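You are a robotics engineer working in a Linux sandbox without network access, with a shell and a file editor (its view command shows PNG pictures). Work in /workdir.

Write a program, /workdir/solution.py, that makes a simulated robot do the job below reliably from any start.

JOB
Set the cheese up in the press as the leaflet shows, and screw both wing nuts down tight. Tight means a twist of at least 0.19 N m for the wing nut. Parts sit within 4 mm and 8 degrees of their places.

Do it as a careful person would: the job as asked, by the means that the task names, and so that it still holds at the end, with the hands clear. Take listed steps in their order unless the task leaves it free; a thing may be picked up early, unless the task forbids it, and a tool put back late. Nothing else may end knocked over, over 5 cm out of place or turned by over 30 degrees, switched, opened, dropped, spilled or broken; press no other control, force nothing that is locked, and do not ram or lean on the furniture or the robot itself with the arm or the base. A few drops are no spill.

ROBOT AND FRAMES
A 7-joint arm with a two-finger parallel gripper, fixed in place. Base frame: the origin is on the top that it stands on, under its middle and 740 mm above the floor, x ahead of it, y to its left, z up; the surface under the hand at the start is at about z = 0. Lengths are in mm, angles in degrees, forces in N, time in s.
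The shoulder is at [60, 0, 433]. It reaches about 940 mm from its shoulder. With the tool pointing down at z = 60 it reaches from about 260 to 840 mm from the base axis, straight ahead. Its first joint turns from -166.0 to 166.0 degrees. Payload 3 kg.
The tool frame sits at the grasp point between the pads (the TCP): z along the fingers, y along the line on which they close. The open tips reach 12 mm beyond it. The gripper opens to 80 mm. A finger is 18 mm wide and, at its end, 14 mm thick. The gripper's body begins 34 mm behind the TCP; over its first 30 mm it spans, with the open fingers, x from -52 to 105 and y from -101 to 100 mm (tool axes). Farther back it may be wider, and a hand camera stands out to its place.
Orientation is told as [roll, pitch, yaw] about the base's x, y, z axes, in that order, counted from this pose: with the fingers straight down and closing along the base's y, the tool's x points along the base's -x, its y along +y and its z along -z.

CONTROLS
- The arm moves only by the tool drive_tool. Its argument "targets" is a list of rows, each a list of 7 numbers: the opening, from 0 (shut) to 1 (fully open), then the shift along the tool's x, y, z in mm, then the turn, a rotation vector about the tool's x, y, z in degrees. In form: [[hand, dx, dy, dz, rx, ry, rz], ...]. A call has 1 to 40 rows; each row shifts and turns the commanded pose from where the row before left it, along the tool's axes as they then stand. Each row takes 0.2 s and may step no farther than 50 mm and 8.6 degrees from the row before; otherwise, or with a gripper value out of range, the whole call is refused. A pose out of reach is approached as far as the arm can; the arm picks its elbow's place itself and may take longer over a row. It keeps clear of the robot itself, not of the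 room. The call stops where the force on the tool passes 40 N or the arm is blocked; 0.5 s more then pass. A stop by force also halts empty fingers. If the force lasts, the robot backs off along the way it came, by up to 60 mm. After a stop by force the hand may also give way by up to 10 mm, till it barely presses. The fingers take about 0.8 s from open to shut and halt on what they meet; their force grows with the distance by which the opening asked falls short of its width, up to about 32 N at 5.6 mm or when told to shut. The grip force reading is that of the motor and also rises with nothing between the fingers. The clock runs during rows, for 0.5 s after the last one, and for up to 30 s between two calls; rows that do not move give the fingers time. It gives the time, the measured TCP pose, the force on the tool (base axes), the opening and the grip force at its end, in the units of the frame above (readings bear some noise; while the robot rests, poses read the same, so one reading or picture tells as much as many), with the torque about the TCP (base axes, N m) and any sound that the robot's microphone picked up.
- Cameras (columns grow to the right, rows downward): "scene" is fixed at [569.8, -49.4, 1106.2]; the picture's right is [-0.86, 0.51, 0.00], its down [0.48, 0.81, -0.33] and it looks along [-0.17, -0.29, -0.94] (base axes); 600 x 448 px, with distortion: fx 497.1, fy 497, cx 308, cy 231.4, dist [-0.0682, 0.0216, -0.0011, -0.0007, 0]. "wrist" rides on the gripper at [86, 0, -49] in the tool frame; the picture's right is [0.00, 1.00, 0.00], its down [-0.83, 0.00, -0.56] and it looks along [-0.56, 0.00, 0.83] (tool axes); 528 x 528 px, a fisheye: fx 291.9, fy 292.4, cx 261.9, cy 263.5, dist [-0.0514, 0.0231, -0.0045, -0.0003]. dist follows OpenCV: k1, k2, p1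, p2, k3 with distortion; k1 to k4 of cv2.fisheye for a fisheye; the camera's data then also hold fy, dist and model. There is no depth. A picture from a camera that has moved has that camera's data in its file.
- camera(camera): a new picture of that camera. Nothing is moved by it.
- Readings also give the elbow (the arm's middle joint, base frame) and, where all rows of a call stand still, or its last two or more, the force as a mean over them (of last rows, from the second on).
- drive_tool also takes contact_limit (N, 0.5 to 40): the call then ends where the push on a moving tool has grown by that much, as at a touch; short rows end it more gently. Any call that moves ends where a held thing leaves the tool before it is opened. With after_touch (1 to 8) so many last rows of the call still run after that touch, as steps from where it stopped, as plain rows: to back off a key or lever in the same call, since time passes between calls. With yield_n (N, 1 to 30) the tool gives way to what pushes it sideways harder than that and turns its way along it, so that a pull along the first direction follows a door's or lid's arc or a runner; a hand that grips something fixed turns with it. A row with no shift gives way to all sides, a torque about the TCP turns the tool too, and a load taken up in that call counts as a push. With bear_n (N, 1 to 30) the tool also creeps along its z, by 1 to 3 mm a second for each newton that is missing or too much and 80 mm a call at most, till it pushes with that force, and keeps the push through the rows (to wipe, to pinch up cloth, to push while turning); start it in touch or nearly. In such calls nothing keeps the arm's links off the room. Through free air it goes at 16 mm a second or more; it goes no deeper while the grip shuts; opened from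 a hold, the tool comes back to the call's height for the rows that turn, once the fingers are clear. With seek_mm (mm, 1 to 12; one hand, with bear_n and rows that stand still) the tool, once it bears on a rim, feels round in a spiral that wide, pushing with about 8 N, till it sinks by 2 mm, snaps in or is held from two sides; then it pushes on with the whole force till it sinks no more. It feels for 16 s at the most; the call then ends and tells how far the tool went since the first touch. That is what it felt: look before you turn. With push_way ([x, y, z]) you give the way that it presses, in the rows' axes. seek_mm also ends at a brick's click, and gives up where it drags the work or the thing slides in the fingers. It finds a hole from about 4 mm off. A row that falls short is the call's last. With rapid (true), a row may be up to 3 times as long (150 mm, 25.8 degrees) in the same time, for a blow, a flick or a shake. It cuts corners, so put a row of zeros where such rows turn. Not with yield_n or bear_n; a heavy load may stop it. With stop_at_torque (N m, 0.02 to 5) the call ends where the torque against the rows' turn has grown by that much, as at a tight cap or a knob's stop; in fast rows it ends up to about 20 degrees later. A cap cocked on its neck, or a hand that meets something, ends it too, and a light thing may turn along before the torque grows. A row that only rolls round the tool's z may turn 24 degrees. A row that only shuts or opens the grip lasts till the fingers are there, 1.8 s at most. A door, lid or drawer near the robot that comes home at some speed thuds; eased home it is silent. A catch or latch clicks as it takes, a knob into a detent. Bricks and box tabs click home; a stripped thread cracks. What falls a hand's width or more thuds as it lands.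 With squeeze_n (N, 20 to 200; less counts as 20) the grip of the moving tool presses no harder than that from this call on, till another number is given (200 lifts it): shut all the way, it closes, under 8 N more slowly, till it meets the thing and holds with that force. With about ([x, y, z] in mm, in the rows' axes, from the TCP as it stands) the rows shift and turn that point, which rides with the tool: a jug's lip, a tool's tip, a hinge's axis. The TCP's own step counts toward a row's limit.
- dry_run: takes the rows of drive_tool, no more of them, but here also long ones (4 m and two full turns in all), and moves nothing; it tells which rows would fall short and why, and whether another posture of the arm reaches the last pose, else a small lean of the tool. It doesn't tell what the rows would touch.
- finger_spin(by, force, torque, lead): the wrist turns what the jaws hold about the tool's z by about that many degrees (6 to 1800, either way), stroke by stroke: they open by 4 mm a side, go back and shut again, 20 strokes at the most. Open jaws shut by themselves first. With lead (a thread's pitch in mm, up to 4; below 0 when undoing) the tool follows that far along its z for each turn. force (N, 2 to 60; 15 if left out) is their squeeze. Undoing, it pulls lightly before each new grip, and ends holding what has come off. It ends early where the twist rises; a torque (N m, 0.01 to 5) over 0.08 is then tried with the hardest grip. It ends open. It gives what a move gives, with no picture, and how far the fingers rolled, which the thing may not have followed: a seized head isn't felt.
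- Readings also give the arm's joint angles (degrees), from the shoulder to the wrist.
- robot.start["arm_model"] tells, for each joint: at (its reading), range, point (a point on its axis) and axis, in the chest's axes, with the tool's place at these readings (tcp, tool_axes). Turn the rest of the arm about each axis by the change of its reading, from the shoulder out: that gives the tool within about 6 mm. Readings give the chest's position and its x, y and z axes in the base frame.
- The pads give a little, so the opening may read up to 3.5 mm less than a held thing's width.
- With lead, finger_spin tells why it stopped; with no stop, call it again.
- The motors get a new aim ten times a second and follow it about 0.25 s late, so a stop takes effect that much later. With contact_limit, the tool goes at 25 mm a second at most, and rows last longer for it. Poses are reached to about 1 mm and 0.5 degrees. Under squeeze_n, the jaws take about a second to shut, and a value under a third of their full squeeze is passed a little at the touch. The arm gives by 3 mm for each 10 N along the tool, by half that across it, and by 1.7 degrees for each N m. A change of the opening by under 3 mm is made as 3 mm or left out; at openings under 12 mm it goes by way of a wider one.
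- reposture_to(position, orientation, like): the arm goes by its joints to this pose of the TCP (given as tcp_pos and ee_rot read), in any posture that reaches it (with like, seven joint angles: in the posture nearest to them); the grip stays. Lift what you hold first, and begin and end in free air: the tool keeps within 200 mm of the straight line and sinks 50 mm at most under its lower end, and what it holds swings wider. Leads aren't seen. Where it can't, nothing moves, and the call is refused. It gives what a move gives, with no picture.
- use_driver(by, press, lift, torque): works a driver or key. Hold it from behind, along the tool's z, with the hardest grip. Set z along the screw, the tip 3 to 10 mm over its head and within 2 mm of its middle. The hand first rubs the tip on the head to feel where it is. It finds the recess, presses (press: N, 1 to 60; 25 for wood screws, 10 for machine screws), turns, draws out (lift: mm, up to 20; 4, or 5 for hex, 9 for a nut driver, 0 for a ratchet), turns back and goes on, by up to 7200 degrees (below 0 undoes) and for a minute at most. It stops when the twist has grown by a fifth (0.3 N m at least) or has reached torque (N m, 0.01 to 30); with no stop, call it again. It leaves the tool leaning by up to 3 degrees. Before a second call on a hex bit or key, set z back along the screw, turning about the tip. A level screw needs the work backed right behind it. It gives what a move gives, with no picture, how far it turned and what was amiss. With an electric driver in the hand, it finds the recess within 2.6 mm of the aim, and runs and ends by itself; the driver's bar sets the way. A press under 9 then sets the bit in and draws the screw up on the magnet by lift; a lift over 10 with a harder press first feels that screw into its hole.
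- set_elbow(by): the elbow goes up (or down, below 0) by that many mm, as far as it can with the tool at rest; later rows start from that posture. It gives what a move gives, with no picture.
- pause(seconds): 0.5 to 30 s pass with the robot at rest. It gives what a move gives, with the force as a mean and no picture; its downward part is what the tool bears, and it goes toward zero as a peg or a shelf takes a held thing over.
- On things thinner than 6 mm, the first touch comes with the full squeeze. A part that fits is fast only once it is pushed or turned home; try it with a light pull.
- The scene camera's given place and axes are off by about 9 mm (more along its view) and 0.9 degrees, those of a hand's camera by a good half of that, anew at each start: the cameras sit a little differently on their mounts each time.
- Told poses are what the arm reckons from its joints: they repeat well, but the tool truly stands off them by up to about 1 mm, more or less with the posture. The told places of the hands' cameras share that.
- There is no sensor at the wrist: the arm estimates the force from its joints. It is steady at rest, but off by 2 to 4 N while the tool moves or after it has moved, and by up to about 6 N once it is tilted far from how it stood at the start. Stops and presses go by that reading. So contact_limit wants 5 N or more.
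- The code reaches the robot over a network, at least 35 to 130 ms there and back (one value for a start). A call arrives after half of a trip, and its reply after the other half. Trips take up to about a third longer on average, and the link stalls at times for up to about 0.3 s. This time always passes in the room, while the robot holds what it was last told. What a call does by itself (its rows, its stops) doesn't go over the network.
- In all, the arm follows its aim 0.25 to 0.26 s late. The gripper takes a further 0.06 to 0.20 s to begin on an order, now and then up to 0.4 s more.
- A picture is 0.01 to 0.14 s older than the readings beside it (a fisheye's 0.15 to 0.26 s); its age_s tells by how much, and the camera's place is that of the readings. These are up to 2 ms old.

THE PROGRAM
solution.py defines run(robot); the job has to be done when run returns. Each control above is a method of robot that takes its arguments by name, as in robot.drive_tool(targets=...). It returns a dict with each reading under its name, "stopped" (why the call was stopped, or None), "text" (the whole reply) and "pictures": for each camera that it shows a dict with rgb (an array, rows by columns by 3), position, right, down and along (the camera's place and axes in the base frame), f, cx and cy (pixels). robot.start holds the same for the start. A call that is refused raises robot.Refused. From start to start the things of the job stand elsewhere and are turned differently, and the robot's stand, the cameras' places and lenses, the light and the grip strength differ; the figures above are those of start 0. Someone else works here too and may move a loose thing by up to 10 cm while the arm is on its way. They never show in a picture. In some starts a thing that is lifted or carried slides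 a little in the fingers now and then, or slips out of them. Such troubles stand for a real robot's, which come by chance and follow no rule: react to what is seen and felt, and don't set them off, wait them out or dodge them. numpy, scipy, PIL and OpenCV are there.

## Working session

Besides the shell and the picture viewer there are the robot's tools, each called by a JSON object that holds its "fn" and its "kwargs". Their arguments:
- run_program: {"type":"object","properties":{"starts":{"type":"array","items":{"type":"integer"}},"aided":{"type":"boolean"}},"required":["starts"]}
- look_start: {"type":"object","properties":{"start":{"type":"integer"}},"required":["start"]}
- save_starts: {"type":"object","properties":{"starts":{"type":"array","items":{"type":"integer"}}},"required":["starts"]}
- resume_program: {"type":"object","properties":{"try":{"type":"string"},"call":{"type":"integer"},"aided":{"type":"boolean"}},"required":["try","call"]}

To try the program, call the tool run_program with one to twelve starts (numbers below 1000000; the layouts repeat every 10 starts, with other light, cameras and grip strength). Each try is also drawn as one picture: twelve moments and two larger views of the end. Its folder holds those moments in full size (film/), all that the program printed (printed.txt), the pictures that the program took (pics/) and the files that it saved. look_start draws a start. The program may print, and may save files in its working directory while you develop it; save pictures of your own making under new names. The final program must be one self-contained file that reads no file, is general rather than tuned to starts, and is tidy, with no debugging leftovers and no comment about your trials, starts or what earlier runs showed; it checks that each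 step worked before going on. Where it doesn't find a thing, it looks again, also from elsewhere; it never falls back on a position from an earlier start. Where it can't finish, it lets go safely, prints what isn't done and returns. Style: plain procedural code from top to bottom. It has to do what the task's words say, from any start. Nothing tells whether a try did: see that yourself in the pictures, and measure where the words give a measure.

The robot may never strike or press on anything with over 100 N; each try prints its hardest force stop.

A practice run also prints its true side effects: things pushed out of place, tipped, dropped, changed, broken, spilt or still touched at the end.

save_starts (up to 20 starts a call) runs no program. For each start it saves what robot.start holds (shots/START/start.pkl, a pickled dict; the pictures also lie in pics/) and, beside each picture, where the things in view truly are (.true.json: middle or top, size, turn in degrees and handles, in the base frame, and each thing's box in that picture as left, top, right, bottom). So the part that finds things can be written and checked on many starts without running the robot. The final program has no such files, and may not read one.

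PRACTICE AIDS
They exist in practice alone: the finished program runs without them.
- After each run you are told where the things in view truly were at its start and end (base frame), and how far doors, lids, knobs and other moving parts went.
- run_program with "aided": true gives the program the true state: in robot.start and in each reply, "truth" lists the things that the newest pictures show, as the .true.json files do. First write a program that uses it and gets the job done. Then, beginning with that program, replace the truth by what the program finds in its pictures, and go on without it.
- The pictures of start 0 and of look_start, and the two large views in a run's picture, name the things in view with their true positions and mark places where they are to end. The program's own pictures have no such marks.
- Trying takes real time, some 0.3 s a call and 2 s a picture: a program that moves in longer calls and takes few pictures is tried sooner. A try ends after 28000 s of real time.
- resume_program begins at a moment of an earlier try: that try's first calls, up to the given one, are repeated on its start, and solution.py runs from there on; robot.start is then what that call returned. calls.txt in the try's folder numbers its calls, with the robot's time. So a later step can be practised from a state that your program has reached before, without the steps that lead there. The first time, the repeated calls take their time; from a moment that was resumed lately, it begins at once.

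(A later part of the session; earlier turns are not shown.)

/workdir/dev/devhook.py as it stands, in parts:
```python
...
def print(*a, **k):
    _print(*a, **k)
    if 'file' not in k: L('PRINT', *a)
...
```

{"fn": "run_program", "kwargs": {"starts": [131,134,142,143,144,145,146,147,148,149,150,151]}}

```text
start 131: the program ran to its end; ended at 859 s after 515 calls; force stops 0; side effects: none; picture: runs/055_start131/film.png
truly, at the start (base frame, mm): press base middle [353.0, -415.0, 110.0], turned 137.0 degrees; whey pan middle [513.0, -597.0, 10.0], turned 135.0 degrees; cheese mould middle [574.0, -359.0, 43.0], turned 140.0 degrees; wooden follower middle [700.0, -544.0, 30.0], turned 156.0 degrees; press bar middle [95.0, -241.0, 12.0], turned 144.0 degrees; press spring middle [304.0, -162.0, 28.0], turned 149.0 degrees; press spring middle [235.0, -121.0, 28.0], turned 149.0 degrees; wing nut middle [342.0, -109.0, 24.0], turned 149.0 degrees; wing nut middle [264.0, -63.0, 24.0], turned 149.0 degrees; peg board middle [285.0, -116.0, 10.0], turned 149.0 degrees
truly, at the end (base frame, mm): press base middle [352.0, -415.0, 110.0], turned 137.0 degrees; whey pan middle [353.0, -416.0, 42.0], turned 136.0 degrees; cheese mould middle [352.0, -416.0, 78.0], turned 141.0 degrees; wooden follower middle [353.0, -416.0, 118.0], turned 158.0 degrees; press bar middle [352.0, -415.0, 160.0], turned 137.0 degrees; press spring middle [279.0, -346.0, 190.0], turned 92.0 degrees; press spring middle [426.0, -482.0, 190.0], turned 165.0 degrees; wing nut middle [425.0, -483.0, 223.0], turned -68.0 degrees; wing nut middle [279.0, -346.0, 223.0], turned -72.0 degrees; leaflet middle [338.0, -716.0, 133.0], turned 129.0 degrees
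The cheese is set up in the press and both wing nuts are tight.

start 134: the program ran to its end; ended at 948 s after 550 calls; force stops 0; side effects: none; picture: runs/055_start134/film.png
truly, at the start (base frame, mm): press base middle [347.0, -440.0, 110.0], turned 126.0 degrees; whey pan middle [524.0, -646.0, 10.0], turned 122.0 degrees; cheese mould middle [594.0, -377.0, 43.0], turned 127.0 degrees; wooden follower middle [700.0, -557.0, 30.0], turned 119.0 degrees; press bar middle [90.0, -274.0, 12.0], turned 145.0 degrees; press spring middle [285.0, -176.0, 28.0], turned 153.0 degrees; press spring middle [214.0, -139.0, 28.0], turned 153.0 degrees; wing nut middle [319.0, -120.0, 24.0], turned 153.0 degrees; wing nut middle [239.0, -79.0, 24.0], turned 153.0 degrees; peg board middle [263.0, -131.0, 10.0], turned 153.0 degrees
truly, at the end (base frame, mm): press base middle [346.0, -440.0, 110.0], turned 126.0 degrees; whey pan middle [346.0, -440.0, 42.0], turned 67.0 degrees; cheese mould middle [347.0, -441.0, 78.0], turned 167.0 degrees; wooden follower middle [348.0, -441.0, 118.0], turned 80.0 degrees; press bar middle [347.0, -440.0, 160.0], turned -54.0 degrees; press spring middle [406.0, -520.0, 190.0], turned 129.0 degrees; press spring middle [287.0, -359.0, 190.0], turned 158.0 degrees; wing nut middle [287.0, -359.0, 223.0], turned -72.0 degrees; wing nut middle [405.0, -520.0, 223.0], turned 108.0 degrees; leaflet middle [379.0, -849.0, 133.0], turned 128.0 degrees
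Mishap: the nut slipped out of the fingers.
The cheese is set up in the press and both wing nuts are tight.

start 142: the program ran to its end; ended at 842 s after 520 calls; force stops 0; side effects: none; picture: runs/055_start142/film.png
truly, at the start (base frame, mm): press base middle [547.0, -70.0, 110.0], turned 170.0 degrees; whey pan middle [787.0, -68.0, 10.0], turned 180.0 degrees; cheese mould middle [709.0, 156.0, 43.0], turned 174.0 degrees; wooden follower middle [905.0, 133.0, 30.0], turned -159.0 degrees; press bar middle [224.0, -162.0, 12.0], turned 169.0 degrees; press spring middle [330.0, 64.0, 28.0], turned -163.0 degrees; press spring middle [253.0, 41.0, 28.0], turned -163.0 degrees; wing nut middle [316.0, 128.0, 24.0], turned -163.0 degrees; wing nut middle [229.0, 102.0, 24.0], turned -163.0 degrees; peg board middle [283.0, 82.0, 10.0], turned -163.0 degrees
truly, at the end (base frame, mm): press base middle [547.0, -69.0, 110.0], turned 171.0 degrees; whey pan middle [546.0, -69.0, 42.0], turned -175.0 degrees; cheese mould middle [546.0, -69.0, 78.0], turned -180.0 degrees; wooden follower middle [547.0, -68.0, 118.0], turned 132.0 degrees; press bar middle [546.0, -68.0, 160.0], turned -9.0 degrees; press spring middle [448.0, -53.0, 190.0], turned -157.0 degrees; press spring middle [645.0, -86.0, 190.0], turned -169.0 degrees; wing nut middle [645.0, -86.0, 223.0], turned -24.0 degrees; wing nut middle [448.0, -53.0, 223.0], turned -24.0 degrees; leaflet middle [930.0, -281.0, 133.0], turned 171.0 degrees
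The cheese is set up in the press and both wing nuts are tight.

start 143: the program ran to its end; ended at 802 s after 500 calls; force stops 0; side effects: none; picture: runs/055_start143/film.png
truly, at the start (base frame, mm): press base middle [431.0, -332.0, 110.0], turned 131.0 degrees; whey pan middle [568.0, -568.0, 10.0], turned 154.0 degrees; cheese mould middle [666.0, -304.0, 43.0], turned 132.0 degrees; wooden follower middle [739.0, -449.0, 30.0], turned 139.0 degrees; press bar middle [172.0, -186.0, 12.0], turned 108.0 degrees; press spring middle [340.0, -95.0, 28.0], turned 146.0 degrees; press spring middle [274.0, -50.0, 28.0], turned 146.0 degrees; wing nut middle [380.0, -44.0, 24.0], turned 146.0 degrees; wing nut middle [306.0, 7.0, 24.0], turned 146.0 degrees; leaflet middle [394.0, -727.0, 133.0], turned 134.0 degrees
truly, at the end (base frame, mm): press base middle [430.0, -332.0, 110.0], turned 131.0 degrees; whey pan middle [431.0, -334.0, 42.0], turned 147.0 degrees; cheese mould middle [429.0, -333.0, 78.0], turned 142.0 degrees; wooden follower middle [430.0, -334.0, 118.0], turned 120.0 degrees; press bar middle [430.0, -332.0, 160.0], turned -49.0 degrees; press spring middle [365.0, -257.0, 190.0], turned 157.0 degrees; press spring middle [496.0, -407.0, 190.0], turned 112.0 degrees; wing nut middle [364.0, -257.0, 223.0], turned -54.0 degrees; wing nut middle [496.0, -408.0, 223.0], turned -58.0 degrees; leaflet middle [394.0, -727.0, 133.0], turned 134.0 degrees
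The cheese is set up in the press and both wing nuts are tight.

start 144: the program ran to its end; ended at 873 s after 536 calls; force stops 0; side effects: none; picture: runs/055_start144/film.png
truly, at the start (base frame, mm): press base middle [347.0, -440.0, 110.0], turned 126.0 degrees; whey pan middle [524.0, -646.0, 10.0], turned 122.0 degrees; cheese mould middle [594.0, -377.0, 43.0], turned 127.0 degrees; wooden follower middle [700.0, -557.0, 30.0], turned 119.0 degrees; press bar middle [90.0, -274.0, 12.0], turned 145.0 degrees; press spring middle [285.0, -176.0, 28.0], turned 153.0 degrees; press spring middle [214.0, -139.0, 28.0], turned 153.0 degrees; wing nut middle [319.0, -120.0, 24.0], turned 153.0 degrees; wing nut middle [239.0, -79.0, 24.0], turned 153.0 degrees; small farm cheese middle [-148.0, -361.0, 22.0], turned 135.0 degrees
truly, at the end (base frame, mm): press base middle [347.0, -440.0, 110.0], turned 126.0 degrees; whey pan middle [346.0, -440.0, 42.0], turned 67.0 degrees; cheese mould middle [347.0, -440.0, 78.0], turned 140.0 degrees; wooden follower middle [348.0, -441.0, 118.0], turned 110.0 degrees; press bar middle [348.0, -441.0, 160.0], turned -53.0 degrees; press spring middle [406.0, -521.0, 190.0], turned -171.0 degrees; press spring middle [287.0, -359.0, 190.0], turned 158.0 degrees; wing nut middle [288.0, -360.0, 223.0], turned -73.0 degrees; wing nut middle [406.0, -521.0, 223.0], turned -72.0 degrees; leaflet middle [379.0, -849.0, 133.0], turned 128.0 degrees
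Mishap: the arm was stopped on its way (the held thing left the tool; the commanded pose is now the measured one).
The cheese is set up in the press and both wing nuts are tight.

start 145: the program ran to its end; ended at 946 s after 565 calls; force stops 0; side effects: none; picture: runs/055_start145/film.png
truly, at the start (base frame, mm): press base middle [563.0, -152.0, 110.0], turned -178.0 degrees; whey pan middle [784.0, -169.0, 10.0], turned 177.0 degrees; cheese mould middle [670.0, 44.0, 43.0], turned -177.0 degrees; wooden follower middle [876.0, 12.0, 30.0], turned 170.0 degrees; press bar middle [219.0, -184.0, 12.0], turned -175.0 degrees; press spring middle [359.0, -9.0, 28.0], turned -165.0 degrees; press spring middle [282.0, -30.0, 28.0], turned -165.0 degrees; wing nut middle [347.0, 55.0, 24.0], turned -165.0 degrees; wing nut middle [260.0, 32.0, 24.0], turned -165.0 degrees; peg board middle [313.0, 10.0, 10.0], turned -165.0 degrees
truly, at the end (base frame, mm): press base middle [563.0, -153.0, 110.0], turned -177.0 degrees; whey pan middle [564.0, -153.0, 42.0], turned -168.0 degrees; cheese mould middle [563.0, -153.0, 78.0], turned -176.0 degrees; wooden follower middle [564.0, -153.0, 118.0], turned 172.0 degrees; press bar middle [564.0, -153.0, 160.0], turned 2.0 degrees; press spring middle [663.0, -148.0, 190.0], turned 33.0 degrees; press spring middle [464.0, -156.0, 190.0], turned -148.0 degrees; wing nut middle [663.0, -149.0, 223.0], turned -29.0 degrees; leaflet middle [805.0, -447.0, 133.0], turned -179.0 degrees
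Mishap: the arm was stopped on its way (the held thing left the tool; the commanded pose is now the measured one).
The cheese is set up in the press and both wing nuts are tight.

start 146: the program ran to its end; ended at 836 s after 517 calls; force stops 0; side effects: none; picture: runs/055_start146/film.png
truly, at the start (base frame, mm): press base middle [547.0, -128.0, 110.0], turned -174.0 degrees; whey pan middle [817.0, -141.0, 10.0], turned -145.0 degrees; cheese mould middle [665.0, 85.0, 43.0], turned -151.0 degrees; wooden follower middle [850.0, 38.0, 30.0], turned 161.0 degrees; press bar middle [216.0, -175.0, 12.0], turned 162.0 degrees; press spring middle [366.0, 69.0, 28.0], turned -176.0 degrees; press spring middle [287.0, 63.0, 28.0], turned -176.0 degrees; wing nut middle [367.0, 134.0, 24.0], turned -176.0 degrees; wing nut middle [277.0, 127.0, 24.0], turned -176.0 degrees; peg board middle [324.0, 96.0, 10.0], turned -176.0 degrees
truly, at the end (base frame, mm): press base middle [546.0, -128.0, 110.0], turned -175.0 degrees; whey pan middle [545.0, -128.0, 42.0], turned -169.0 degrees; cheese mould middle [546.0, -129.0, 78.0], turned -175.0 degrees; wooden follower middle [546.0, -130.0, 118.0], turned -164.0 degrees; press bar middle [547.0, -127.0, 160.0], turned 6.0 degrees; press spring middle [446.0, -138.0, 190.0], turned 175.0 degrees; press spring middle [645.0, -118.0, 190.0], turned 129.0 degrees; wing nut middle [446.0, -138.0, 223.0], turned -33.0 degrees; wing nut middle [645.0, -119.0, 223.0], turned -25.0 degrees; leaflet middle [719.0, -402.0, 133.0], turned 180.0 degrees
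The cheese is set up in the press and both wing nuts are tight.

start 147: the program ran to its end; ended at 734 s after 456 calls; force stops 0; side effects: none; picture: runs/055_start147/film.png
truly, at the start (base frame, mm): press base middle [541.0, -78.0, 110.0], turned -178.0 degrees; whey pan middle [813.0, -90.0, 10.0], turned 159.0 degrees; cheese mould middle [683.0, 132.0, 43.0], turned -170.0 degrees; wooden follower middle [899.0, 144.0, 30.0], turned 180.0 degrees; press bar middle [249.0, -173.0, 12.0], turned -177.0 degrees; press spring middle [387.0, 94.0, 28.0], turned -180.0 degrees; press spring middle [307.0, 94.0, 28.0], turned -180.0 degrees; wing nut middle [392.0, 159.0, 24.0], turned -180.0 degrees; wing nut middle [302.0, 159.0, 24.0], turned -180.0 degrees; small farm cheese middle [150.0, -360.0, 22.0], turned 180.0 degrees
truly, at the end (base frame, mm): press base middle [540.0, -79.0, 110.0], turned -178.0 degrees; whey pan middle [541.0, -80.0, 42.0], turned 158.0 degrees; cheese mould middle [541.0, -79.0, 78.0], turned -169.0 degrees; wooden follower middle [542.0, -78.0, 118.0], turned -148.0 degrees; press bar middle [541.0, -78.0, 160.0], turned 2.0 degrees; press spring middle [440.0, -81.0, 190.0], turned -178.0 degrees; press spring middle [639.0, -74.0, 190.0], turned 92.0 degrees; wing nut middle [440.0, -82.0, 223.0], turned -28.0 degrees; wing nut middle [640.0, -75.0, 223.0], turned -22.0 degrees; leaflet middle [815.0, -314.0, 133.0], turned -179.0 degrees
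The cheese is set up in the press and both wing nuts are tight.

start 148: the program ran to its end; ended at 842 s after 518 calls; force stops 0; side effects: none; picture: runs/055_start148/film.png
truly, at the start (base frame, mm): press base middle [568.0, 49.0, 110.0], turned 178.0 degrees; whey pan middle [805.0, 27.0, 10.0], turned -172.0 degrees; cheese mould middle [695.0, 235.0, 43.0], turned 159.0 degrees; wooden follower middle [888.0, 230.0, 30.0], turned -168.0 degrees; press bar middle [246.0, -97.0, 12.0], turned 170.0 degrees; press spring middle [328.0, 147.0, 28.0], turned -157.0 degrees; press spring middle [255.0, 116.0, 28.0], turned -157.0 degrees; wing nut middle [307.0, 209.0, 24.0], turned -157.0 degrees; wing nut middle [224.0, 173.0, 24.0], turned -157.0 degrees; peg board middle [280.0, 159.0, 10.0], turned -157.0 degrees
truly, at the end (base frame, mm): press base middle [568.0, 48.0, 110.0], turned 178.0 degrees; whey pan middle [569.0, 48.0, 42.0], turned -158.0 degrees; cheese mould middle [568.0, 49.0, 78.0], turned 172.0 degrees; wooden follower middle [568.0, 49.0, 118.0], turned 175.0 degrees; press bar middle [569.0, 48.0, 160.0], turned -3.0 degrees; press spring middle [468.0, 54.0, 190.0], turned -142.0 degrees; press spring middle [669.0, 45.0, 190.0], turned -176.0 degrees; wing nut middle [468.0, 52.0, 223.0], turned -7.0 degrees; wing nut middle [668.0, 44.0, 223.0], turned -10.0 degrees; leaflet middle [879.0, -196.0, 133.0], turned -173.0 degrees
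The cheese is set up in the press and both wing nuts are tight.

start 149: the program ran to its end; ended at 909 s after 523 calls; force stops 0; side effects: none; picture: runs/055_start149/film.png
truly, at the start (base frame, mm): press base middle [541.0, -59.0, 110.0], turned -178.0 degrees; whey pan middle [761.0, -46.0, 10.0], turned 177.0 degrees; cheese mould middle [714.0, 143.0, 43.0], turned 172.0 degrees; wooden follower middle [908.0, -30.0, 30.0], turned 170.0 degrees; press bar middle [228.0, -166.0, 12.0], turned 170.0 degrees; press spring middle [341.0, 23.0, 28.0], turned -170.0 degrees; press spring middle [262.0, 9.0, 28.0], turned -170.0 degrees; wing nut middle [335.0, 88.0, 24.0], turned -170.0 degrees; wing nut middle [246.0, 72.0, 24.0], turned -170.0 degrees; peg board middle [296.0, 46.0, 10.0], turned -170.0 degrees
truly, at the end (base frame, mm): press base middle [541.0, -59.0, 110.0], turned -178.0 degrees; whey pan middle [541.0, -60.0, 42.0], turned -60.0 degrees; cheese mould middle [541.0, -60.0, 78.0], turned -172.0 degrees; wooden follower middle [542.0, -59.0, 118.0], turned 113.0 degrees; press bar middle [541.0, -60.0, 160.0], turned 2.0 degrees; press spring middle [641.0, -56.0, 190.0], turned 161.0 degrees; press spring middle [441.0, -64.0, 190.0], turned 177.0 degrees; wing nut middle [641.0, -56.0, 223.0], turned -20.0 degrees; leaflet middle [745.0, -271.0, 133.0], turned -177.0 degrees
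The cheese is set up in the press and both wing nuts are tight.

start 150: the program ran to its end; ended at 827 s after 498 calls; force stops 0; side effects: none; picture: runs/055_start150/film.png
truly, at the start (base frame, mm): press base middle [350.0, -434.0, 110.0], turned 138.0 degrees; whey pan middle [513.0, -597.0, 10.0], turned 135.0 degrees; cheese mould middle [595.0, -418.0, 43.0], turned 157.0 degrees; wooden follower middle [725.0, -504.0, 30.0], turned 139.0 degrees; press bar middle [54.0, -272.0, 12.0], turned 149.0 degrees; press spring middle [266.0, -186.0, 28.0], turned 127.0 degrees; press spring middle [217.0, -123.0, 28.0], turned 127.0 degrees; wing nut middle [320.0, -151.0, 24.0], turned 127.0 degrees; wing nut middle [266.0, -79.0, 24.0], turned 127.0 degrees; leaflet middle [327.0, -760.0, 133.0], turned 129.0 degrees; small farm cheese middle [-148.0, -361.0, 22.0], turned 135.0 degrees
truly, at the end (base frame, mm): press base middle [350.0, -434.0, 110.0], turned 138.0 degrees; whey pan middle [350.0, -436.0, 42.0], turned 151.0 degrees; cheese mould middle [350.0, -436.0, 78.0], turned 158.0 degrees; wooden follower middle [349.0, -437.0, 118.0], turned 126.0 degrees; press bar middle [350.0, -435.0, 160.0], turned -42.0 degrees; press spring middle [275.0, -367.0, 190.0], turned 55.0 degrees; press spring middle [424.0, -501.0, 190.0], turned 142.0 degrees; wing nut middle [276.0, -367.0, 223.0], turned -74.0 degrees; wing nut middle [424.0, -502.0, 223.0], turned -68.0 degrees; leaflet middle [327.0, -760.0, 133.0], turned 129.0 degrees
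The cheese is set up in the press and both wing nuts are tight.

start 151: the program ran to its end; ended at 861 s after 521 calls; force stops 0; side effects: none; picture: runs/055_start151/film.png
truly, at the start (base frame, mm): press base middle [353.0, -415.0, 110.0], turned 137.0 degrees; whey pan middle [513.0, -597.0, 10.0], turned 135.0 degrees; cheese mould middle [574.0, -359.0, 43.0], turned 140.0 degrees; wooden follower middle [700.0, -544.0, 30.0], turned 156.0 degrees; press bar middle [95.0, -241.0, 12.0], turned 144.0 degrees; press spring middle [304.0, -162.0, 28.0], turned 149.0 degrees; press spring middle [235.0, -121.0, 28.0], turned 149.0 degrees; wing nut middle [342.0, -109.0, 24.0], turned 149.0 degrees; wing nut middle [264.0, -63.0, 24.0], turned 149.0 degrees; peg board middle [285.0, -116.0, 10.0], turned 149.0 degrees; leaflet middle [338.0, -716.0, 133.0], turned 129.0 degrees
truly, at the end (base frame, mm): press base middle [353.0, -415.0, 110.0], turned 137.0 degrees; whey pan middle [353.0, -416.0, 42.0], turned 138.0 degrees; cheese mould middle [352.0, -414.0, 78.0], turned 141.0 degrees; wooden follower middle [352.0, -416.0, 118.0], turned 159.0 degrees; press bar middle [353.0, -415.0, 160.0], turned -43.0 degrees; press spring middle [280.0, -347.0, 190.0], turned 165.0 degrees; press spring middle [427.0, -481.0, 190.0], turned 57.0 degrees; wing nut middle [279.0, -347.0, 223.0], turned -71.0 degrees; wing nut middle [427.0, -482.0, 223.0], turned -68.0 degrees; leaflet middle [338.0, -716.0, 133.0], turned 129.0 degrees
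The cheese is set up in the press and both wing nuts are tight.
```

```bash
cd /workdir; python3 -c "
import cv2,numpy as np,glob
ims=[]
for s in (145,149):
    f=cv2.imread(f'runs/055_start{s}/film.png'); ims.append(f[600:])
cv2.imwrite('v/a.png',np.vstack(ims))"; ls runs/055_start145/film
```

```text
00_0s.png
01_52s.png
02_74s.png
03_111s.png
04_159s.png
05_223s.png
06_279s.png
07_420s.png
08_579s.png
09_760s.png
10_842s.png
11_946s.png
```

View /workdir/v/a.png

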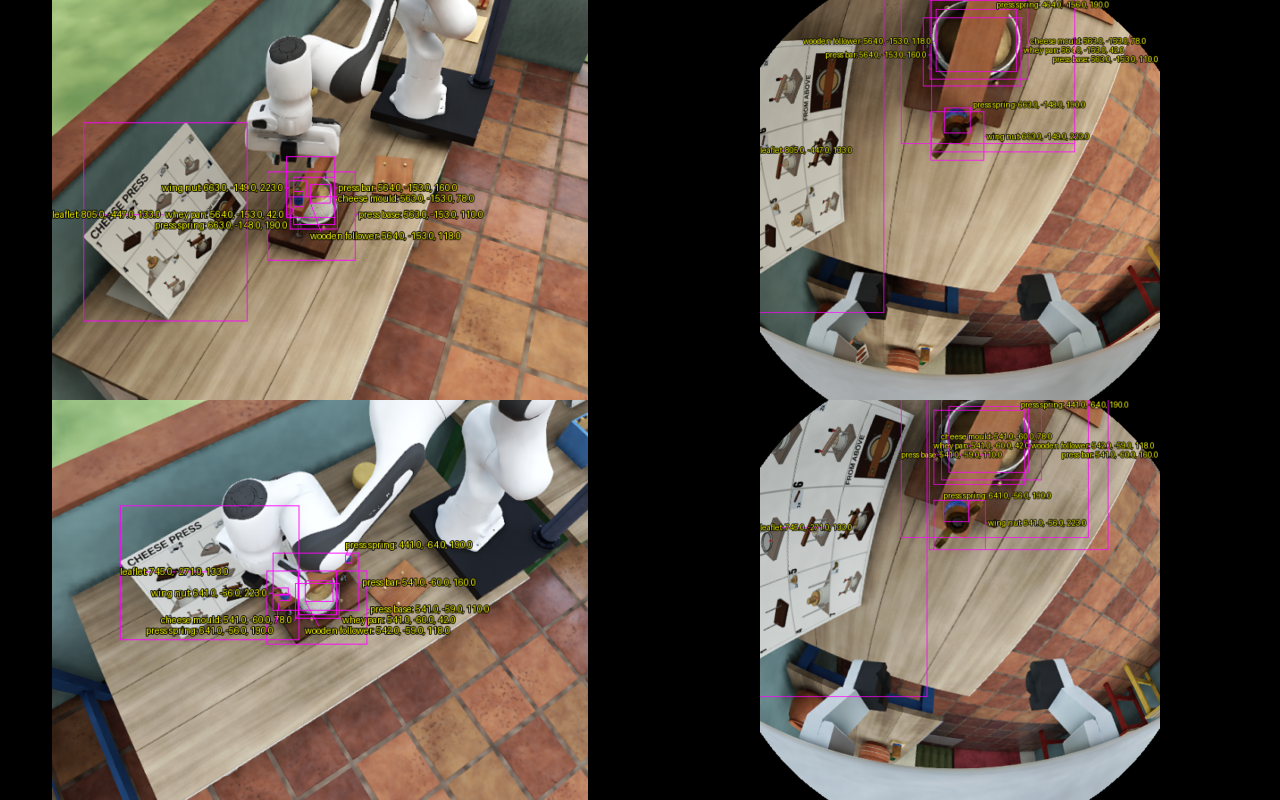

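```bash
cd /workdir; python3 -c "
import cv2,numpy as np,glob
rows=[]
for s in (145,149):
    P=sorted(glob.glob(f'runs/055_start{s}/pics/*_wrist.png'),key=lambda p:int(p.split('/')[-1].split('_')[0]))
    rows.append(np.hstack([cv2.imread(p)[110:400,130:400] for p in P[-4:]]))
cv2.imwrite('v/a.png',np.vstack(rows))"
```

```text
(no output)
```

View /workdir/v/a.png

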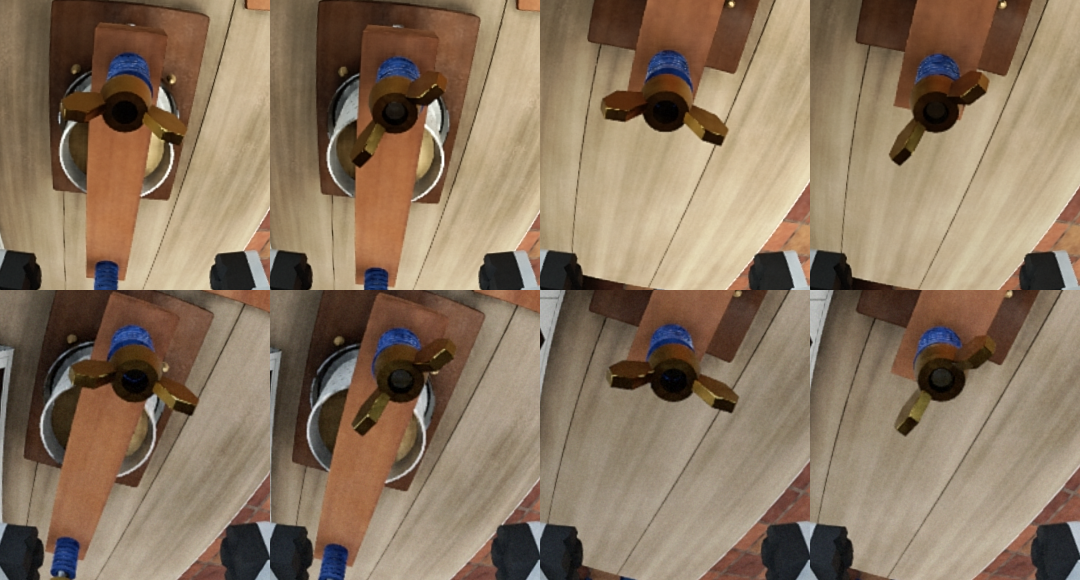

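{"fn": "run_program", "kwargs": {"starts": [152,153,154,155,156,157,158,159,160,161,162,163]}}

```text
start 152: the program ran to its end; ended at 1133 s after 685 calls; force stops 0; side effects: none; picture: runs/056_start152/film.png
truly, at the start (base frame, mm): press base middle [547.0, -70.0, 110.0], turned 170.0 degrees; whey pan middle [787.0, -68.0, 10.0], turned 180.0 degrees; cheese mould middle [709.0, 156.0, 43.0], turned 174.0 degrees; wooden follower middle [905.0, 133.0, 30.0], turned -159.0 degrees; press bar middle [224.0, -162.0, 12.0], turned 169.0 degrees; press spring middle [330.0, 64.0, 28.0], turned -163.0 degrees; press spring middle [253.0, 41.0, 28.0], turned -163.0 degrees; wing nut middle [316.0, 128.0, 24.0], turned -163.0 degrees; wing nut middle [229.0, 102.0, 24.0], turned -163.0 degrees; peg board middle [283.0, 82.0, 10.0], turned -163.0 degrees
truly, at the end (base frame, mm): press base middle [547.0, -70.0, 110.0], turned 171.0 degrees; whey pan middle [547.0, -70.0, 42.0], turned -175.0 degrees; cheese mould middle [547.0, -70.0, 78.0], turned 179.0 degrees; wooden follower middle [548.0, -71.0, 118.0], turned 174.0 degrees; press bar middle [547.0, -70.0, 160.0], turned -9.0 degrees; press spring middle [448.0, -54.0, 190.0], turned 158.0 degrees; press spring middle [646.0, -86.0, 190.0], turned -145.0 degrees; wing nut middle [645.0, -87.0, 223.0], turned -23.0 degrees; wing nut middle [448.0, -54.0, 223.0], turned -23.0 degrees; leaflet middle [930.0, -281.0, 133.0], turned 171.0 degrees
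Mishap: the follower stopped short of its place.
Mishap: the bar slipped out of the fingers.
Mishap: the arm cannot swing to its place.
Mishap: the spring slipped out of the fingers.
The cheese is set up in the press and both wing nuts are tight.

start 153: the program ran to its end; ended at 1039 s after 621 calls; force stops 0; side effects: none; picture: runs/056_start153/film.png
truly, at the start (base frame, mm): press base middle [431.0, -332.0, 110.0], turned 131.0 degrees; whey pan middle [568.0, -568.0, 10.0], turned 154.0 degrees; cheese mould middle [666.0, -304.0, 43.0], turned 132.0 degrees; wooden follower middle [739.0, -449.0, 30.0], turned 139.0 degrees; press bar middle [172.0, -186.0, 12.0], turned 108.0 degrees; press spring middle [340.0, -95.0, 28.0], turned 146.0 degrees; press spring middle [274.0, -50.0, 28.0], turned 146.0 degrees; wing nut middle [380.0, -44.0, 24.0], turned 146.0 degrees; wing nut middle [306.0, 7.0, 24.0], turned 146.0 degrees; leaflet middle [394.0, -727.0, 133.0], turned 134.0 degrees
truly, at the end (base frame, mm): press base middle [430.0, -332.0, 110.0], turned 131.0 degrees; whey pan middle [431.0, -334.0, 42.0], turned 138.0 degrees; cheese mould middle [431.0, -333.0, 78.0], turned 143.0 degrees; wooden follower middle [431.0, -333.0, 118.0], turned 120.0 degrees; press bar middle [430.0, -331.0, 160.0], turned -50.0 degrees; press spring middle [365.0, -256.0, 190.0], turned 157.0 degrees; press spring middle [496.0, -407.0, 190.0], turned 111.0 degrees; wing nut middle [365.0, -256.0, 223.0], turned -55.0 degrees; wing nut middle [496.0, -408.0, 223.0], turned -58.0 degrees; leaflet middle [394.0, -727.0, 133.0], turned 134.0 degrees
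Mishap: the pan slipped out of the fingers.
Mishap: the pan slipped out of the fingers.
Mishap: the fingers did not close well on the bar.
The cheese is set up in the press and both wing nuts are tight.

start 154: the program ran to its end; ended at 1136 s after 647 calls; force stops 0; side effects: none; picture: runs/056_start154/film.png
truly, at the start (base frame, mm): press base middle [347.0, -440.0, 110.0], turned 126.0 degrees; whey pan middle [524.0, -646.0, 10.0], turned 122.0 degrees; cheese mould middle [594.0, -377.0, 43.0], turned 127.0 degrees; wooden follower middle [700.0, -557.0, 30.0], turned 119.0 degrees; press bar middle [90.0, -274.0, 12.0], turned 145.0 degrees; press spring middle [285.0, -176.0, 28.0], turned 153.0 degrees; press spring middle [214.0, -139.0, 28.0], turned 153.0 degrees; wing nut middle [319.0, -120.0, 24.0], turned 153.0 degrees; wing nut middle [239.0, -79.0, 24.0], turned 153.0 degrees; peg board middle [263.0, -131.0, 10.0], turned 153.0 degrees
truly, at the end (base frame, mm): press base middle [346.0, -440.0, 110.0], turned 126.0 degrees; whey pan middle [346.0, -440.0, 42.0], turned 50.0 degrees; cheese mould middle [347.0, -441.0, 78.0], turned 163.0 degrees; wooden follower middle [347.0, -440.0, 118.0], turned 89.0 degrees; press bar middle [347.0, -440.0, 160.0], turned -54.0 degrees; press spring middle [287.0, -359.0, 190.0], turned 99.0 degrees; press spring middle [405.0, -520.0, 190.0], turned 174.0 degrees; wing nut middle [405.0, -521.0, 223.0], turned -71.0 degrees; wing nut middle [287.0, -359.0, 223.0], turned 108.0 degrees; leaflet middle [379.0, -849.0, 133.0], turned 128.0 degrees
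Mishap: the fingers did not close well on the pan.
Mishap: the follower has turned in the fingers.
Mishap: the nut slipped out of the fingers.
The cheese is set up in the press and both wing nuts are tight.

start 155: the program ran to its end; ended at 831 s after 490 calls; force stops 0; side effects: none; picture: runs/056_start155/film.png
truly, at the start (base frame, mm): press base middle [563.0, -152.0, 110.0], turned -178.0 degrees; whey pan middle [784.0, -169.0, 10.0], turned 177.0 degrees; cheese mould middle [670.0, 44.0, 43.0], turned -177.0 degrees; wooden follower middle [876.0, 12.0, 30.0], turned 170.0 degrees; press bar middle [219.0, -184.0, 12.0], turned -175.0 degrees; press spring middle [359.0, -9.0, 28.0], turned -165.0 degrees; press spring middle [282.0, -30.0, 28.0], turned -165.0 degrees; wing nut middle [347.0, 55.0, 24.0], turned -165.0 degrees; wing nut middle [260.0, 32.0, 24.0], turned -165.0 degrees; peg board middle [313.0, 10.0, 10.0], turned -165.0 degrees; small farm cheese middle [150.0, -460.0, 22.0], turned 180.0 degrees
truly, at the end (base frame, mm): press base middle [563.0, -153.0, 110.0], turned -178.0 degrees; whey pan middle [564.0, -152.0, 42.0], turned -169.0 degrees; cheese mould middle [563.0, -153.0, 78.0], turned -176.0 degrees; wooden follower middle [563.0, -152.0, 118.0], turned 173.0 degrees; press bar middle [564.0, -152.0, 160.0], turned 2.0 degrees; press spring middle [464.0, -156.0, 190.0], turned 138.0 degrees; press spring middle [662.0, -149.0, 190.0], turned -149.0 degrees; wing nut middle [663.0, -149.0, 223.0], turned -29.0 degrees; wing nut middle [463.0, -157.0, 223.0], turned -35.0 degrees; leaflet middle [805.0, -447.0, 133.0], turned -179.0 degrees
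The cheese is set up in the press and both wing nuts are tight.

start 156: the program ran to its end; ended at 884 s after 551 calls; force stops 0; side effects: none; picture: runs/056_start156/film.png
truly, at the start (base frame, mm): press base middle [547.0, -128.0, 110.0], turned -174.0 degrees; whey pan middle [817.0, -141.0, 10.0], turned -145.0 degrees; cheese mould middle [665.0, 85.0, 43.0], turned -151.0 degrees; wooden follower middle [850.0, 38.0, 30.0], turned 161.0 degrees; press bar middle [216.0, -175.0, 12.0], turned 162.0 degrees; press spring middle [366.0, 69.0, 28.0], turned -176.0 degrees; press spring middle [287.0, 63.0, 28.0], turned -176.0 degrees; wing nut middle [367.0, 134.0, 24.0], turned -176.0 degrees; wing nut middle [277.0, 127.0, 24.0], turned -176.0 degrees; peg board middle [324.0, 96.0, 10.0], turned -176.0 degrees
truly, at the end (base frame, mm): press base middle [546.0, -128.0, 110.0], turned -175.0 degrees; whey pan middle [546.0, -128.0, 42.0], turned -168.0 degrees; cheese mould middle [548.0, -129.0, 78.0], turned -175.0 degrees; wooden follower middle [548.0, -129.0, 118.0], turned 106.0 degrees; press bar middle [547.0, -128.0, 160.0], turned 5.0 degrees; press spring middle [447.0, -137.0, 190.0], turned 114.0 degrees; press spring middle [645.0, -120.0, 190.0], turned 123.0 degrees; wing nut middle [645.0, -119.0, 223.0], turned -27.0 degrees; leaflet middle [719.0, -402.0, 133.0], turned 180.0 degrees
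Mishap: the arm was stopped on its way (the held thing left the tool; the commanded pose is now the measured one).
The cheese is set up in the press and both wing nuts are tight.

start 157: the program ran to its end; ended at 797 s after 488 calls; force stops 0; side effects: none; picture: runs/056_start157/film.png
truly, at the start (base frame, mm): press base middle [541.0, -78.0, 110.0], turned -178.0 degrees; whey pan middle [813.0, -90.0, 10.0], turned 159.0 degrees; cheese mould middle [683.0, 132.0, 43.0], turned -170.0 degrees; wooden follower middle [899.0, 144.0, 30.0], turned 180.0 degrees; press bar middle [249.0, -173.0, 12.0], turned -177.0 degrees; press spring middle [387.0, 94.0, 28.0], turned -180.0 degrees; press spring middle [307.0, 94.0, 28.0], turned -180.0 degrees; wing nut middle [392.0, 159.0, 24.0], turned -180.0 degrees; wing nut middle [302.0, 159.0, 24.0], turned -180.0 degrees; peg board middle [347.0, 124.0, 10.0], turned -180.0 degrees
truly, at the end (base frame, mm): press base middle [541.0, -78.0, 110.0], turned -178.0 degrees; whey pan middle [542.0, -79.0, 42.0], turned 155.0 degrees; cheese mould middle [540.0, -79.0, 78.0], turned -166.0 degrees; wooden follower middle [541.0, -78.0, 118.0], turned 91.0 degrees; press bar middle [541.0, -78.0, 160.0], turned 2.0 degrees; press spring middle [641.0, -74.0, 190.0], turned 100.0 degrees; press spring middle [441.0, -79.0, 190.0], turned 167.0 degrees; wing nut middle [641.0, -75.0, 223.0], turned -22.0 degrees; wing nut middle [441.0, -81.0, 223.0], turned -28.0 degrees; leaflet middle [815.0, -314.0, 133.0], turned -179.0 degrees
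Mishap: the arm was stopped on its way (the held thing left the tool; the commanded pose is now the measured one).
The cheese is set up in the press and both wing nuts are tight.

start 158: the program ran to its end; ended at 860 s after 532 calls; force stops 0; side effects: none; picture: runs/056_start158/film.png
truly, at the start (base frame, mm): press base middle [568.0, 49.0, 110.0], turned 178.0 degrees; whey pan middle [805.0, 27.0, 10.0], turned -172.0 degrees; cheese mould middle [695.0, 235.0, 43.0], turned 159.0 degrees; wooden follower middle [888.0, 230.0, 30.0], turned -168.0 degrees; press bar middle [246.0, -97.0, 12.0], turned 170.0 degrees; press spring middle [328.0, 147.0, 28.0], turned -157.0 degrees; press spring middle [255.0, 116.0, 28.0], turned -157.0 degrees; wing nut middle [307.0, 209.0, 24.0], turned -157.0 degrees; wing nut middle [224.0, 173.0, 24.0], turned -157.0 degrees; peg board middle [280.0, 159.0, 10.0], turned -157.0 degrees
truly, at the end (base frame, mm): press base middle [567.0, 49.0, 110.0], turned 177.0 degrees; whey pan middle [567.0, 48.0, 42.0], turned -157.0 degrees; cheese mould middle [568.0, 49.0, 78.0], turned 174.0 degrees; wooden follower middle [569.0, 50.0, 118.0], turned 177.0 degrees; press bar middle [568.0, 48.0, 160.0], turned -3.0 degrees; press spring middle [467.0, 53.0, 190.0], turned -141.0 degrees; press spring middle [667.0, 44.0, 190.0], turned -175.0 degrees; wing nut middle [467.0, 53.0, 223.0], turned -7.0 degrees; wing nut middle [667.0, 44.0, 223.0], turned -10.0 degrees; leaflet middle [879.0, -196.0, 133.0], turned -173.0 degrees
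The cheese is set up in the press and both wing nuts are tight.

start 159: the program ran to its end; ended at 1064 s after 652 calls; force stops 0; side effects: none; picture: runs/056_start159/film.png
truly, at the start (base frame, mm): press base middle [541.0, -59.0, 110.0], turned -178.0 degrees; whey pan middle [761.0, -46.0, 10.0], turned 177.0 degrees; cheese mould middle [714.0, 143.0, 43.0], turned 172.0 degrees; wooden follower middle [908.0, -30.0, 30.0], turned 170.0 degrees; press bar middle [228.0, -166.0, 12.0], turned 170.0 degrees; press spring middle [341.0, 23.0, 28.0], turned -170.0 degrees; press spring middle [262.0, 9.0, 28.0], turned -170.0 degrees; wing nut middle [335.0, 88.0, 24.0], turned -170.0 degrees; wing nut middle [246.0, 72.0, 24.0], turned -170.0 degrees; peg board middle [296.0, 46.0, 10.0], turned -170.0 degrees
truly, at the end (base frame, mm): press base middle [542.0, -59.0, 110.0], turned -178.0 degrees; whey pan middle [544.0, -59.0, 42.0], turned -60.0 degrees; cheese mould middle [543.0, -58.0, 78.0], turned -165.0 degrees; wooden follower middle [543.0, -58.0, 118.0], turned 98.0 degrees; press bar middle [543.0, -59.0, 160.0], turned 2.0 degrees; press spring middle [640.0, -55.0, 190.0], turned -143.0 degrees; press spring middle [440.0, -63.0, 190.0], turned -169.0 degrees; wing nut middle [641.0, -55.0, 223.0], turned -21.0 degrees; leaflet middle [745.0, -271.0, 133.0], turned -177.0 degrees
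Mishap: the arm was stopped on its way (the held thing left the tool; the commanded pose is now the measured one).
Mishap: the nut slipped out of the fingers.
The cheese is set up in the press and both wing nuts are tight.

start 160: the program ran to its end; ended at 1023 s after 616 calls; force stops 0; side effects: none; picture: runs/056_start160/film.png
truly, at the start (base frame, mm): press base middle [350.0, -434.0, 110.0], turned 138.0 degrees; whey pan middle [513.0, -597.0, 10.0], turned 135.0 degrees; cheese mould middle [595.0, -418.0, 43.0], turned 157.0 degrees; wooden follower middle [725.0, -504.0, 30.0], turned 139.0 degrees; press bar middle [54.0, -272.0, 12.0], turned 149.0 degrees; press spring middle [266.0, -186.0, 28.0], turned 127.0 degrees; press spring middle [217.0, -123.0, 28.0], turned 127.0 degrees; wing nut middle [320.0, -151.0, 24.0], turned 127.0 degrees; wing nut middle [266.0, -79.0, 24.0], turned 127.0 degrees; peg board middle [265.0, -136.0, 10.0], turned 127.0 degrees
truly, at the end (base frame, mm): press base middle [350.0, -434.0, 110.0], turned 138.0 degrees; whey pan middle [350.0, -433.0, 42.0], turned 153.0 degrees; cheese mould middle [350.0, -432.0, 78.0], turned 161.0 degrees; wooden follower middle [352.0, -433.0, 118.0], turned 129.0 degrees; press bar middle [352.0, -433.0, 160.0], turned 138.0 degrees; press spring middle [278.0, -367.0, 190.0], turned 131.0 degrees; press spring middle [426.0, -500.0, 190.0], turned 94.0 degrees; wing nut middle [276.0, -367.0, 223.0], turned -76.0 degrees; wing nut middle [425.0, -501.0, 223.0], turned 111.0 degrees; leaflet middle [327.0, -760.0, 133.0], turned 129.0 degrees
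Mishap: the arm cannot swing to its place.
Mishap: the spring has turned in the fingers.
Mishap: the nut slipped out of the fingers.
The cheese is set up in the press and both wing nuts are tight.

start 161: the program ran to its end; ended at 848 s after 505 calls; force stops 0; side effects: none; picture: runs/056_start161/film.png
truly, at the start (base frame, mm): press base middle [353.0, -415.0, 110.0], turned 137.0 degrees; whey pan middle [513.0, -597.0, 10.0], turned 135.0 degrees; cheese mould middle [574.0, -359.0, 43.0], turned 140.0 degrees; wooden follower middle [700.0, -544.0, 30.0], turned 156.0 degrees; press bar middle [95.0, -241.0, 12.0], turned 144.0 degrees; press spring middle [304.0, -162.0, 28.0], turned 149.0 degrees; press spring middle [235.0, -121.0, 28.0], turned 149.0 degrees; wing nut middle [342.0, -109.0, 24.0], turned 149.0 degrees; wing nut middle [264.0, -63.0, 24.0], turned 149.0 degrees; peg board middle [285.0, -116.0, 10.0], turned 149.0 degrees
truly, at the end (base frame, mm): press base middle [352.0, -415.0, 110.0], turned 137.0 degrees; whey pan middle [352.0, -416.0, 42.0], turned 136.0 degrees; cheese mould middle [351.0, -415.0, 78.0], turned 141.0 degrees; wooden follower middle [351.0, -416.0, 118.0], turned 69.0 degrees; press bar middle [353.0, -415.0, 160.0], turned 137.0 degrees; press spring middle [280.0, -347.0, 190.0], turned 165.0 degrees; press spring middle [425.0, -483.0, 190.0], turned 117.0 degrees; wing nut middle [425.0, -483.0, 223.0], turned -68.0 degrees; wing nut middle [279.0, -347.0, 223.0], turned -73.0 degrees; leaflet middle [338.0, -716.0, 133.0], turned 129.0 degrees
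The cheese is set up in the press and both wing nuts are tight.

start 162: the program ran to its end; ended at 1199 s after 684 calls; force stops 1, the hardest at 40 N; side effects: none; picture: runs/056_start162/film.png
truly, at the start (base frame, mm): press base middle [547.0, -70.0, 110.0], turned 170.0 degrees; whey pan middle [787.0, -68.0, 10.0], turned 180.0 degrees; cheese mould middle [709.0, 156.0, 43.0], turned 174.0 degrees; wooden follower middle [905.0, 133.0, 30.0], turned -159.0 degrees; press bar middle [224.0, -162.0, 12.0], turned 169.0 degrees; press spring middle [330.0, 64.0, 28.0], turned -163.0 degrees; press spring middle [253.0, 41.0, 28.0], turned -163.0 degrees; wing nut middle [316.0, 128.0, 24.0], turned -163.0 degrees; wing nut middle [229.0, 102.0, 24.0], turned -163.0 degrees; small farm cheese middle [150.0, -360.0, 22.0], turned 180.0 degrees
truly, at the end (base frame, mm): press base middle [546.0, -70.0, 110.0], turned 170.0 degrees; whey pan middle [547.0, -72.0, 42.0], turned -176.0 degrees; cheese mould middle [545.0, -71.0, 78.0], turned 180.0 degrees; wooden follower middle [546.0, -71.0, 118.0], turned 131.0 degrees; press bar middle [546.0, -71.0, 160.0], turned -10.0 degrees; press spring middle [644.0, -87.0, 190.0], turned -100.0 degrees; press spring middle [448.0, -53.0, 190.0], turned -156.0 degrees; wing nut middle [447.0, -54.0, 223.0], turned -23.0 degrees; wing nut middle [645.0, -87.0, 223.0], turned -24.0 degrees; leaflet middle [930.0, -281.0, 133.0], turned 171.0 degrees
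Mishap: the arm was stopped on its way (the held thing left the tool; the commanded pose is now the measured one).
Mishap: the spring slipped out of the fingers.
The cheese is set up in the press and both wing nuts are tight.

start 163: the program ran to its end; ended at 880 s after 543 calls; force stops 0; side effects: none; picture: runs/056_start163/film.png
truly, at the start (base frame, mm): press base middle [431.0, -332.0, 110.0], turned 131.0 degrees; whey pan middle [568.0, -569.0, 10.0], turned 154.0 degrees; cheese mould middle [666.0, -304.0, 43.0], turned 132.0 degrees; wooden follower middle [739.0, -449.0, 30.0], turned 139.0 degrees; press bar middle [171.0, -186.0, 12.0], turned 108.0 degrees; press spring middle [340.0, -95.0, 28.0], turned 146.0 degrees; press spring middle [274.0, -50.0, 28.0], turned 146.0 degrees; wing nut middle [380.0, -44.0, 24.0], turned 146.0 degrees; wing nut middle [306.0, 7.0, 24.0], turned 146.0 degrees; peg board middle [324.0, -48.0, 10.0], turned 146.0 degrees
truly, at the end (base frame, mm): press base middle [430.0, -333.0, 110.0], turned 131.0 degrees; whey pan middle [430.0, -333.0, 42.0], turned 149.0 degrees; cheese mould middle [428.0, -332.0, 78.0], turned 142.0 degrees; wooden follower middle [429.0, -333.0, 118.0], turned 120.0 degrees; press bar middle [429.0, -333.0, 160.0], turned -50.0 degrees; press spring middle [365.0, -256.0, 190.0], turned 157.0 degrees; press spring middle [495.0, -409.0, 190.0], turned 111.0 degrees; wing nut middle [365.0, -257.0, 223.0], turned -55.0 degrees; wing nut middle [495.0, -408.0, 223.0], turned 122.0 degrees; leaflet middle [393.0, -727.0, 133.0], turned 134.0 degrees
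Mishap: the nut slipped out of the fingers.
The cheese is set up in the press and both wing nuts are tight.
```

```bash
cd /workdir; python3 - <<'EOF'
import cv2,numpy as np,glob
d='runs/056_start162'
P=sorted(glob.glob(d+'/pics/*_wrist.png'),key=lambda p:int(p.split('/')[-1].split('_')[0]))
print(len(P))
ims=[]
for p in P[9:65]:
    im=cv2.resize(cv2.imread(p),(180,180),interpolation=cv2.INTER_AREA); cv2.putText(im,p.split('/')[-1][:3],(3,14),0,0.5,(0,255,255),1); ims.append(im)
while len(ims)%8: ims.append(np.zeros_like(ims[0]))
cv2.imwrite('v/a.png',np.vstack([np.hstack(ims[i:i+8]) for i in range(0,len(ims),8)]))
EOF
```

```text
74
```

View /workdir/v/a.png

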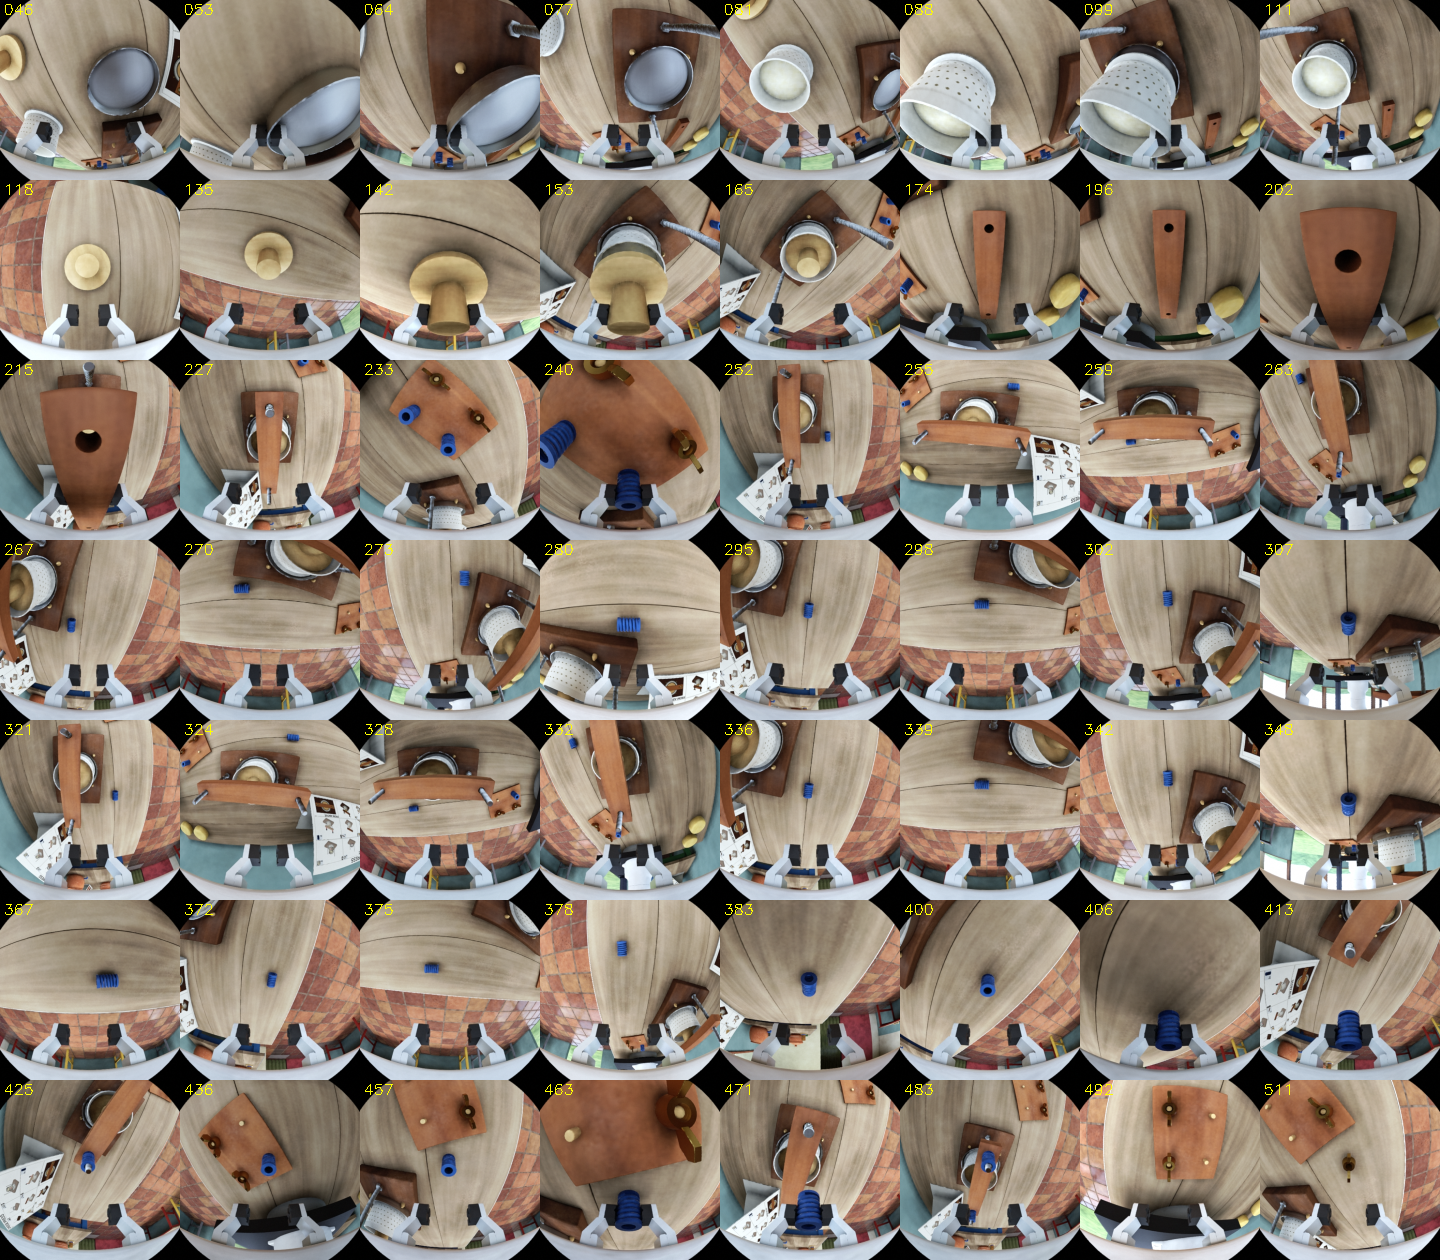

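```bash
cd /workdir; sed -n '305,320p;346,367p' runs/056_start162/calls.txt | tr '\n' ';'; cat > solution.py <<'EOF'
def run(robot):
    print("\n".join(robot.start.get("text").split("\n")[:9]))
    robot.camera(camera="wrist")
EOF
```

```text
305 507.1 s camera;306 508.7 s drive_tool;307 509.6 s drive_tool;308 512.4 s drive_tool;309 513.9 s drive_tool;310 540.5 s drive_tool;311 543.5 s drive_tool;312 552.1 s drive_tool;313 554.7 s drive_tool;314 555.7 s drive_tool;315 556.8 s drive_tool;316 558.8 s drive_tool;317 560.0 s reposture_to;318 561.3 s reposture_to;319 562.5 s reposture_to;320 563.8 s reposture_to;346 627.5 s drive_tool;347 629.5 s drive_tool;348 630.9 s reposture_to;349 632.2 s reposture_to;350 633.4 s reposture_to;351 634.6 s reposture_to;352 635.7 s pause;353 635.8 s camera;354 636.9 s drive_tool;355 637.9 s drive_tool;356 640.5 s drive_tool;357 642.3 s drive_tool;358 643.4 s pause;359 643.5 s camera;360 645.5 s drive_tool;361 646.9 s drive_tool;362 648.1 s reposture_to;363 650.0 s reposture_to;364 651.5 s drive_tool;365 652.6 s pause;366 652.6 s camera;367 654.9 s drive_tool;
```

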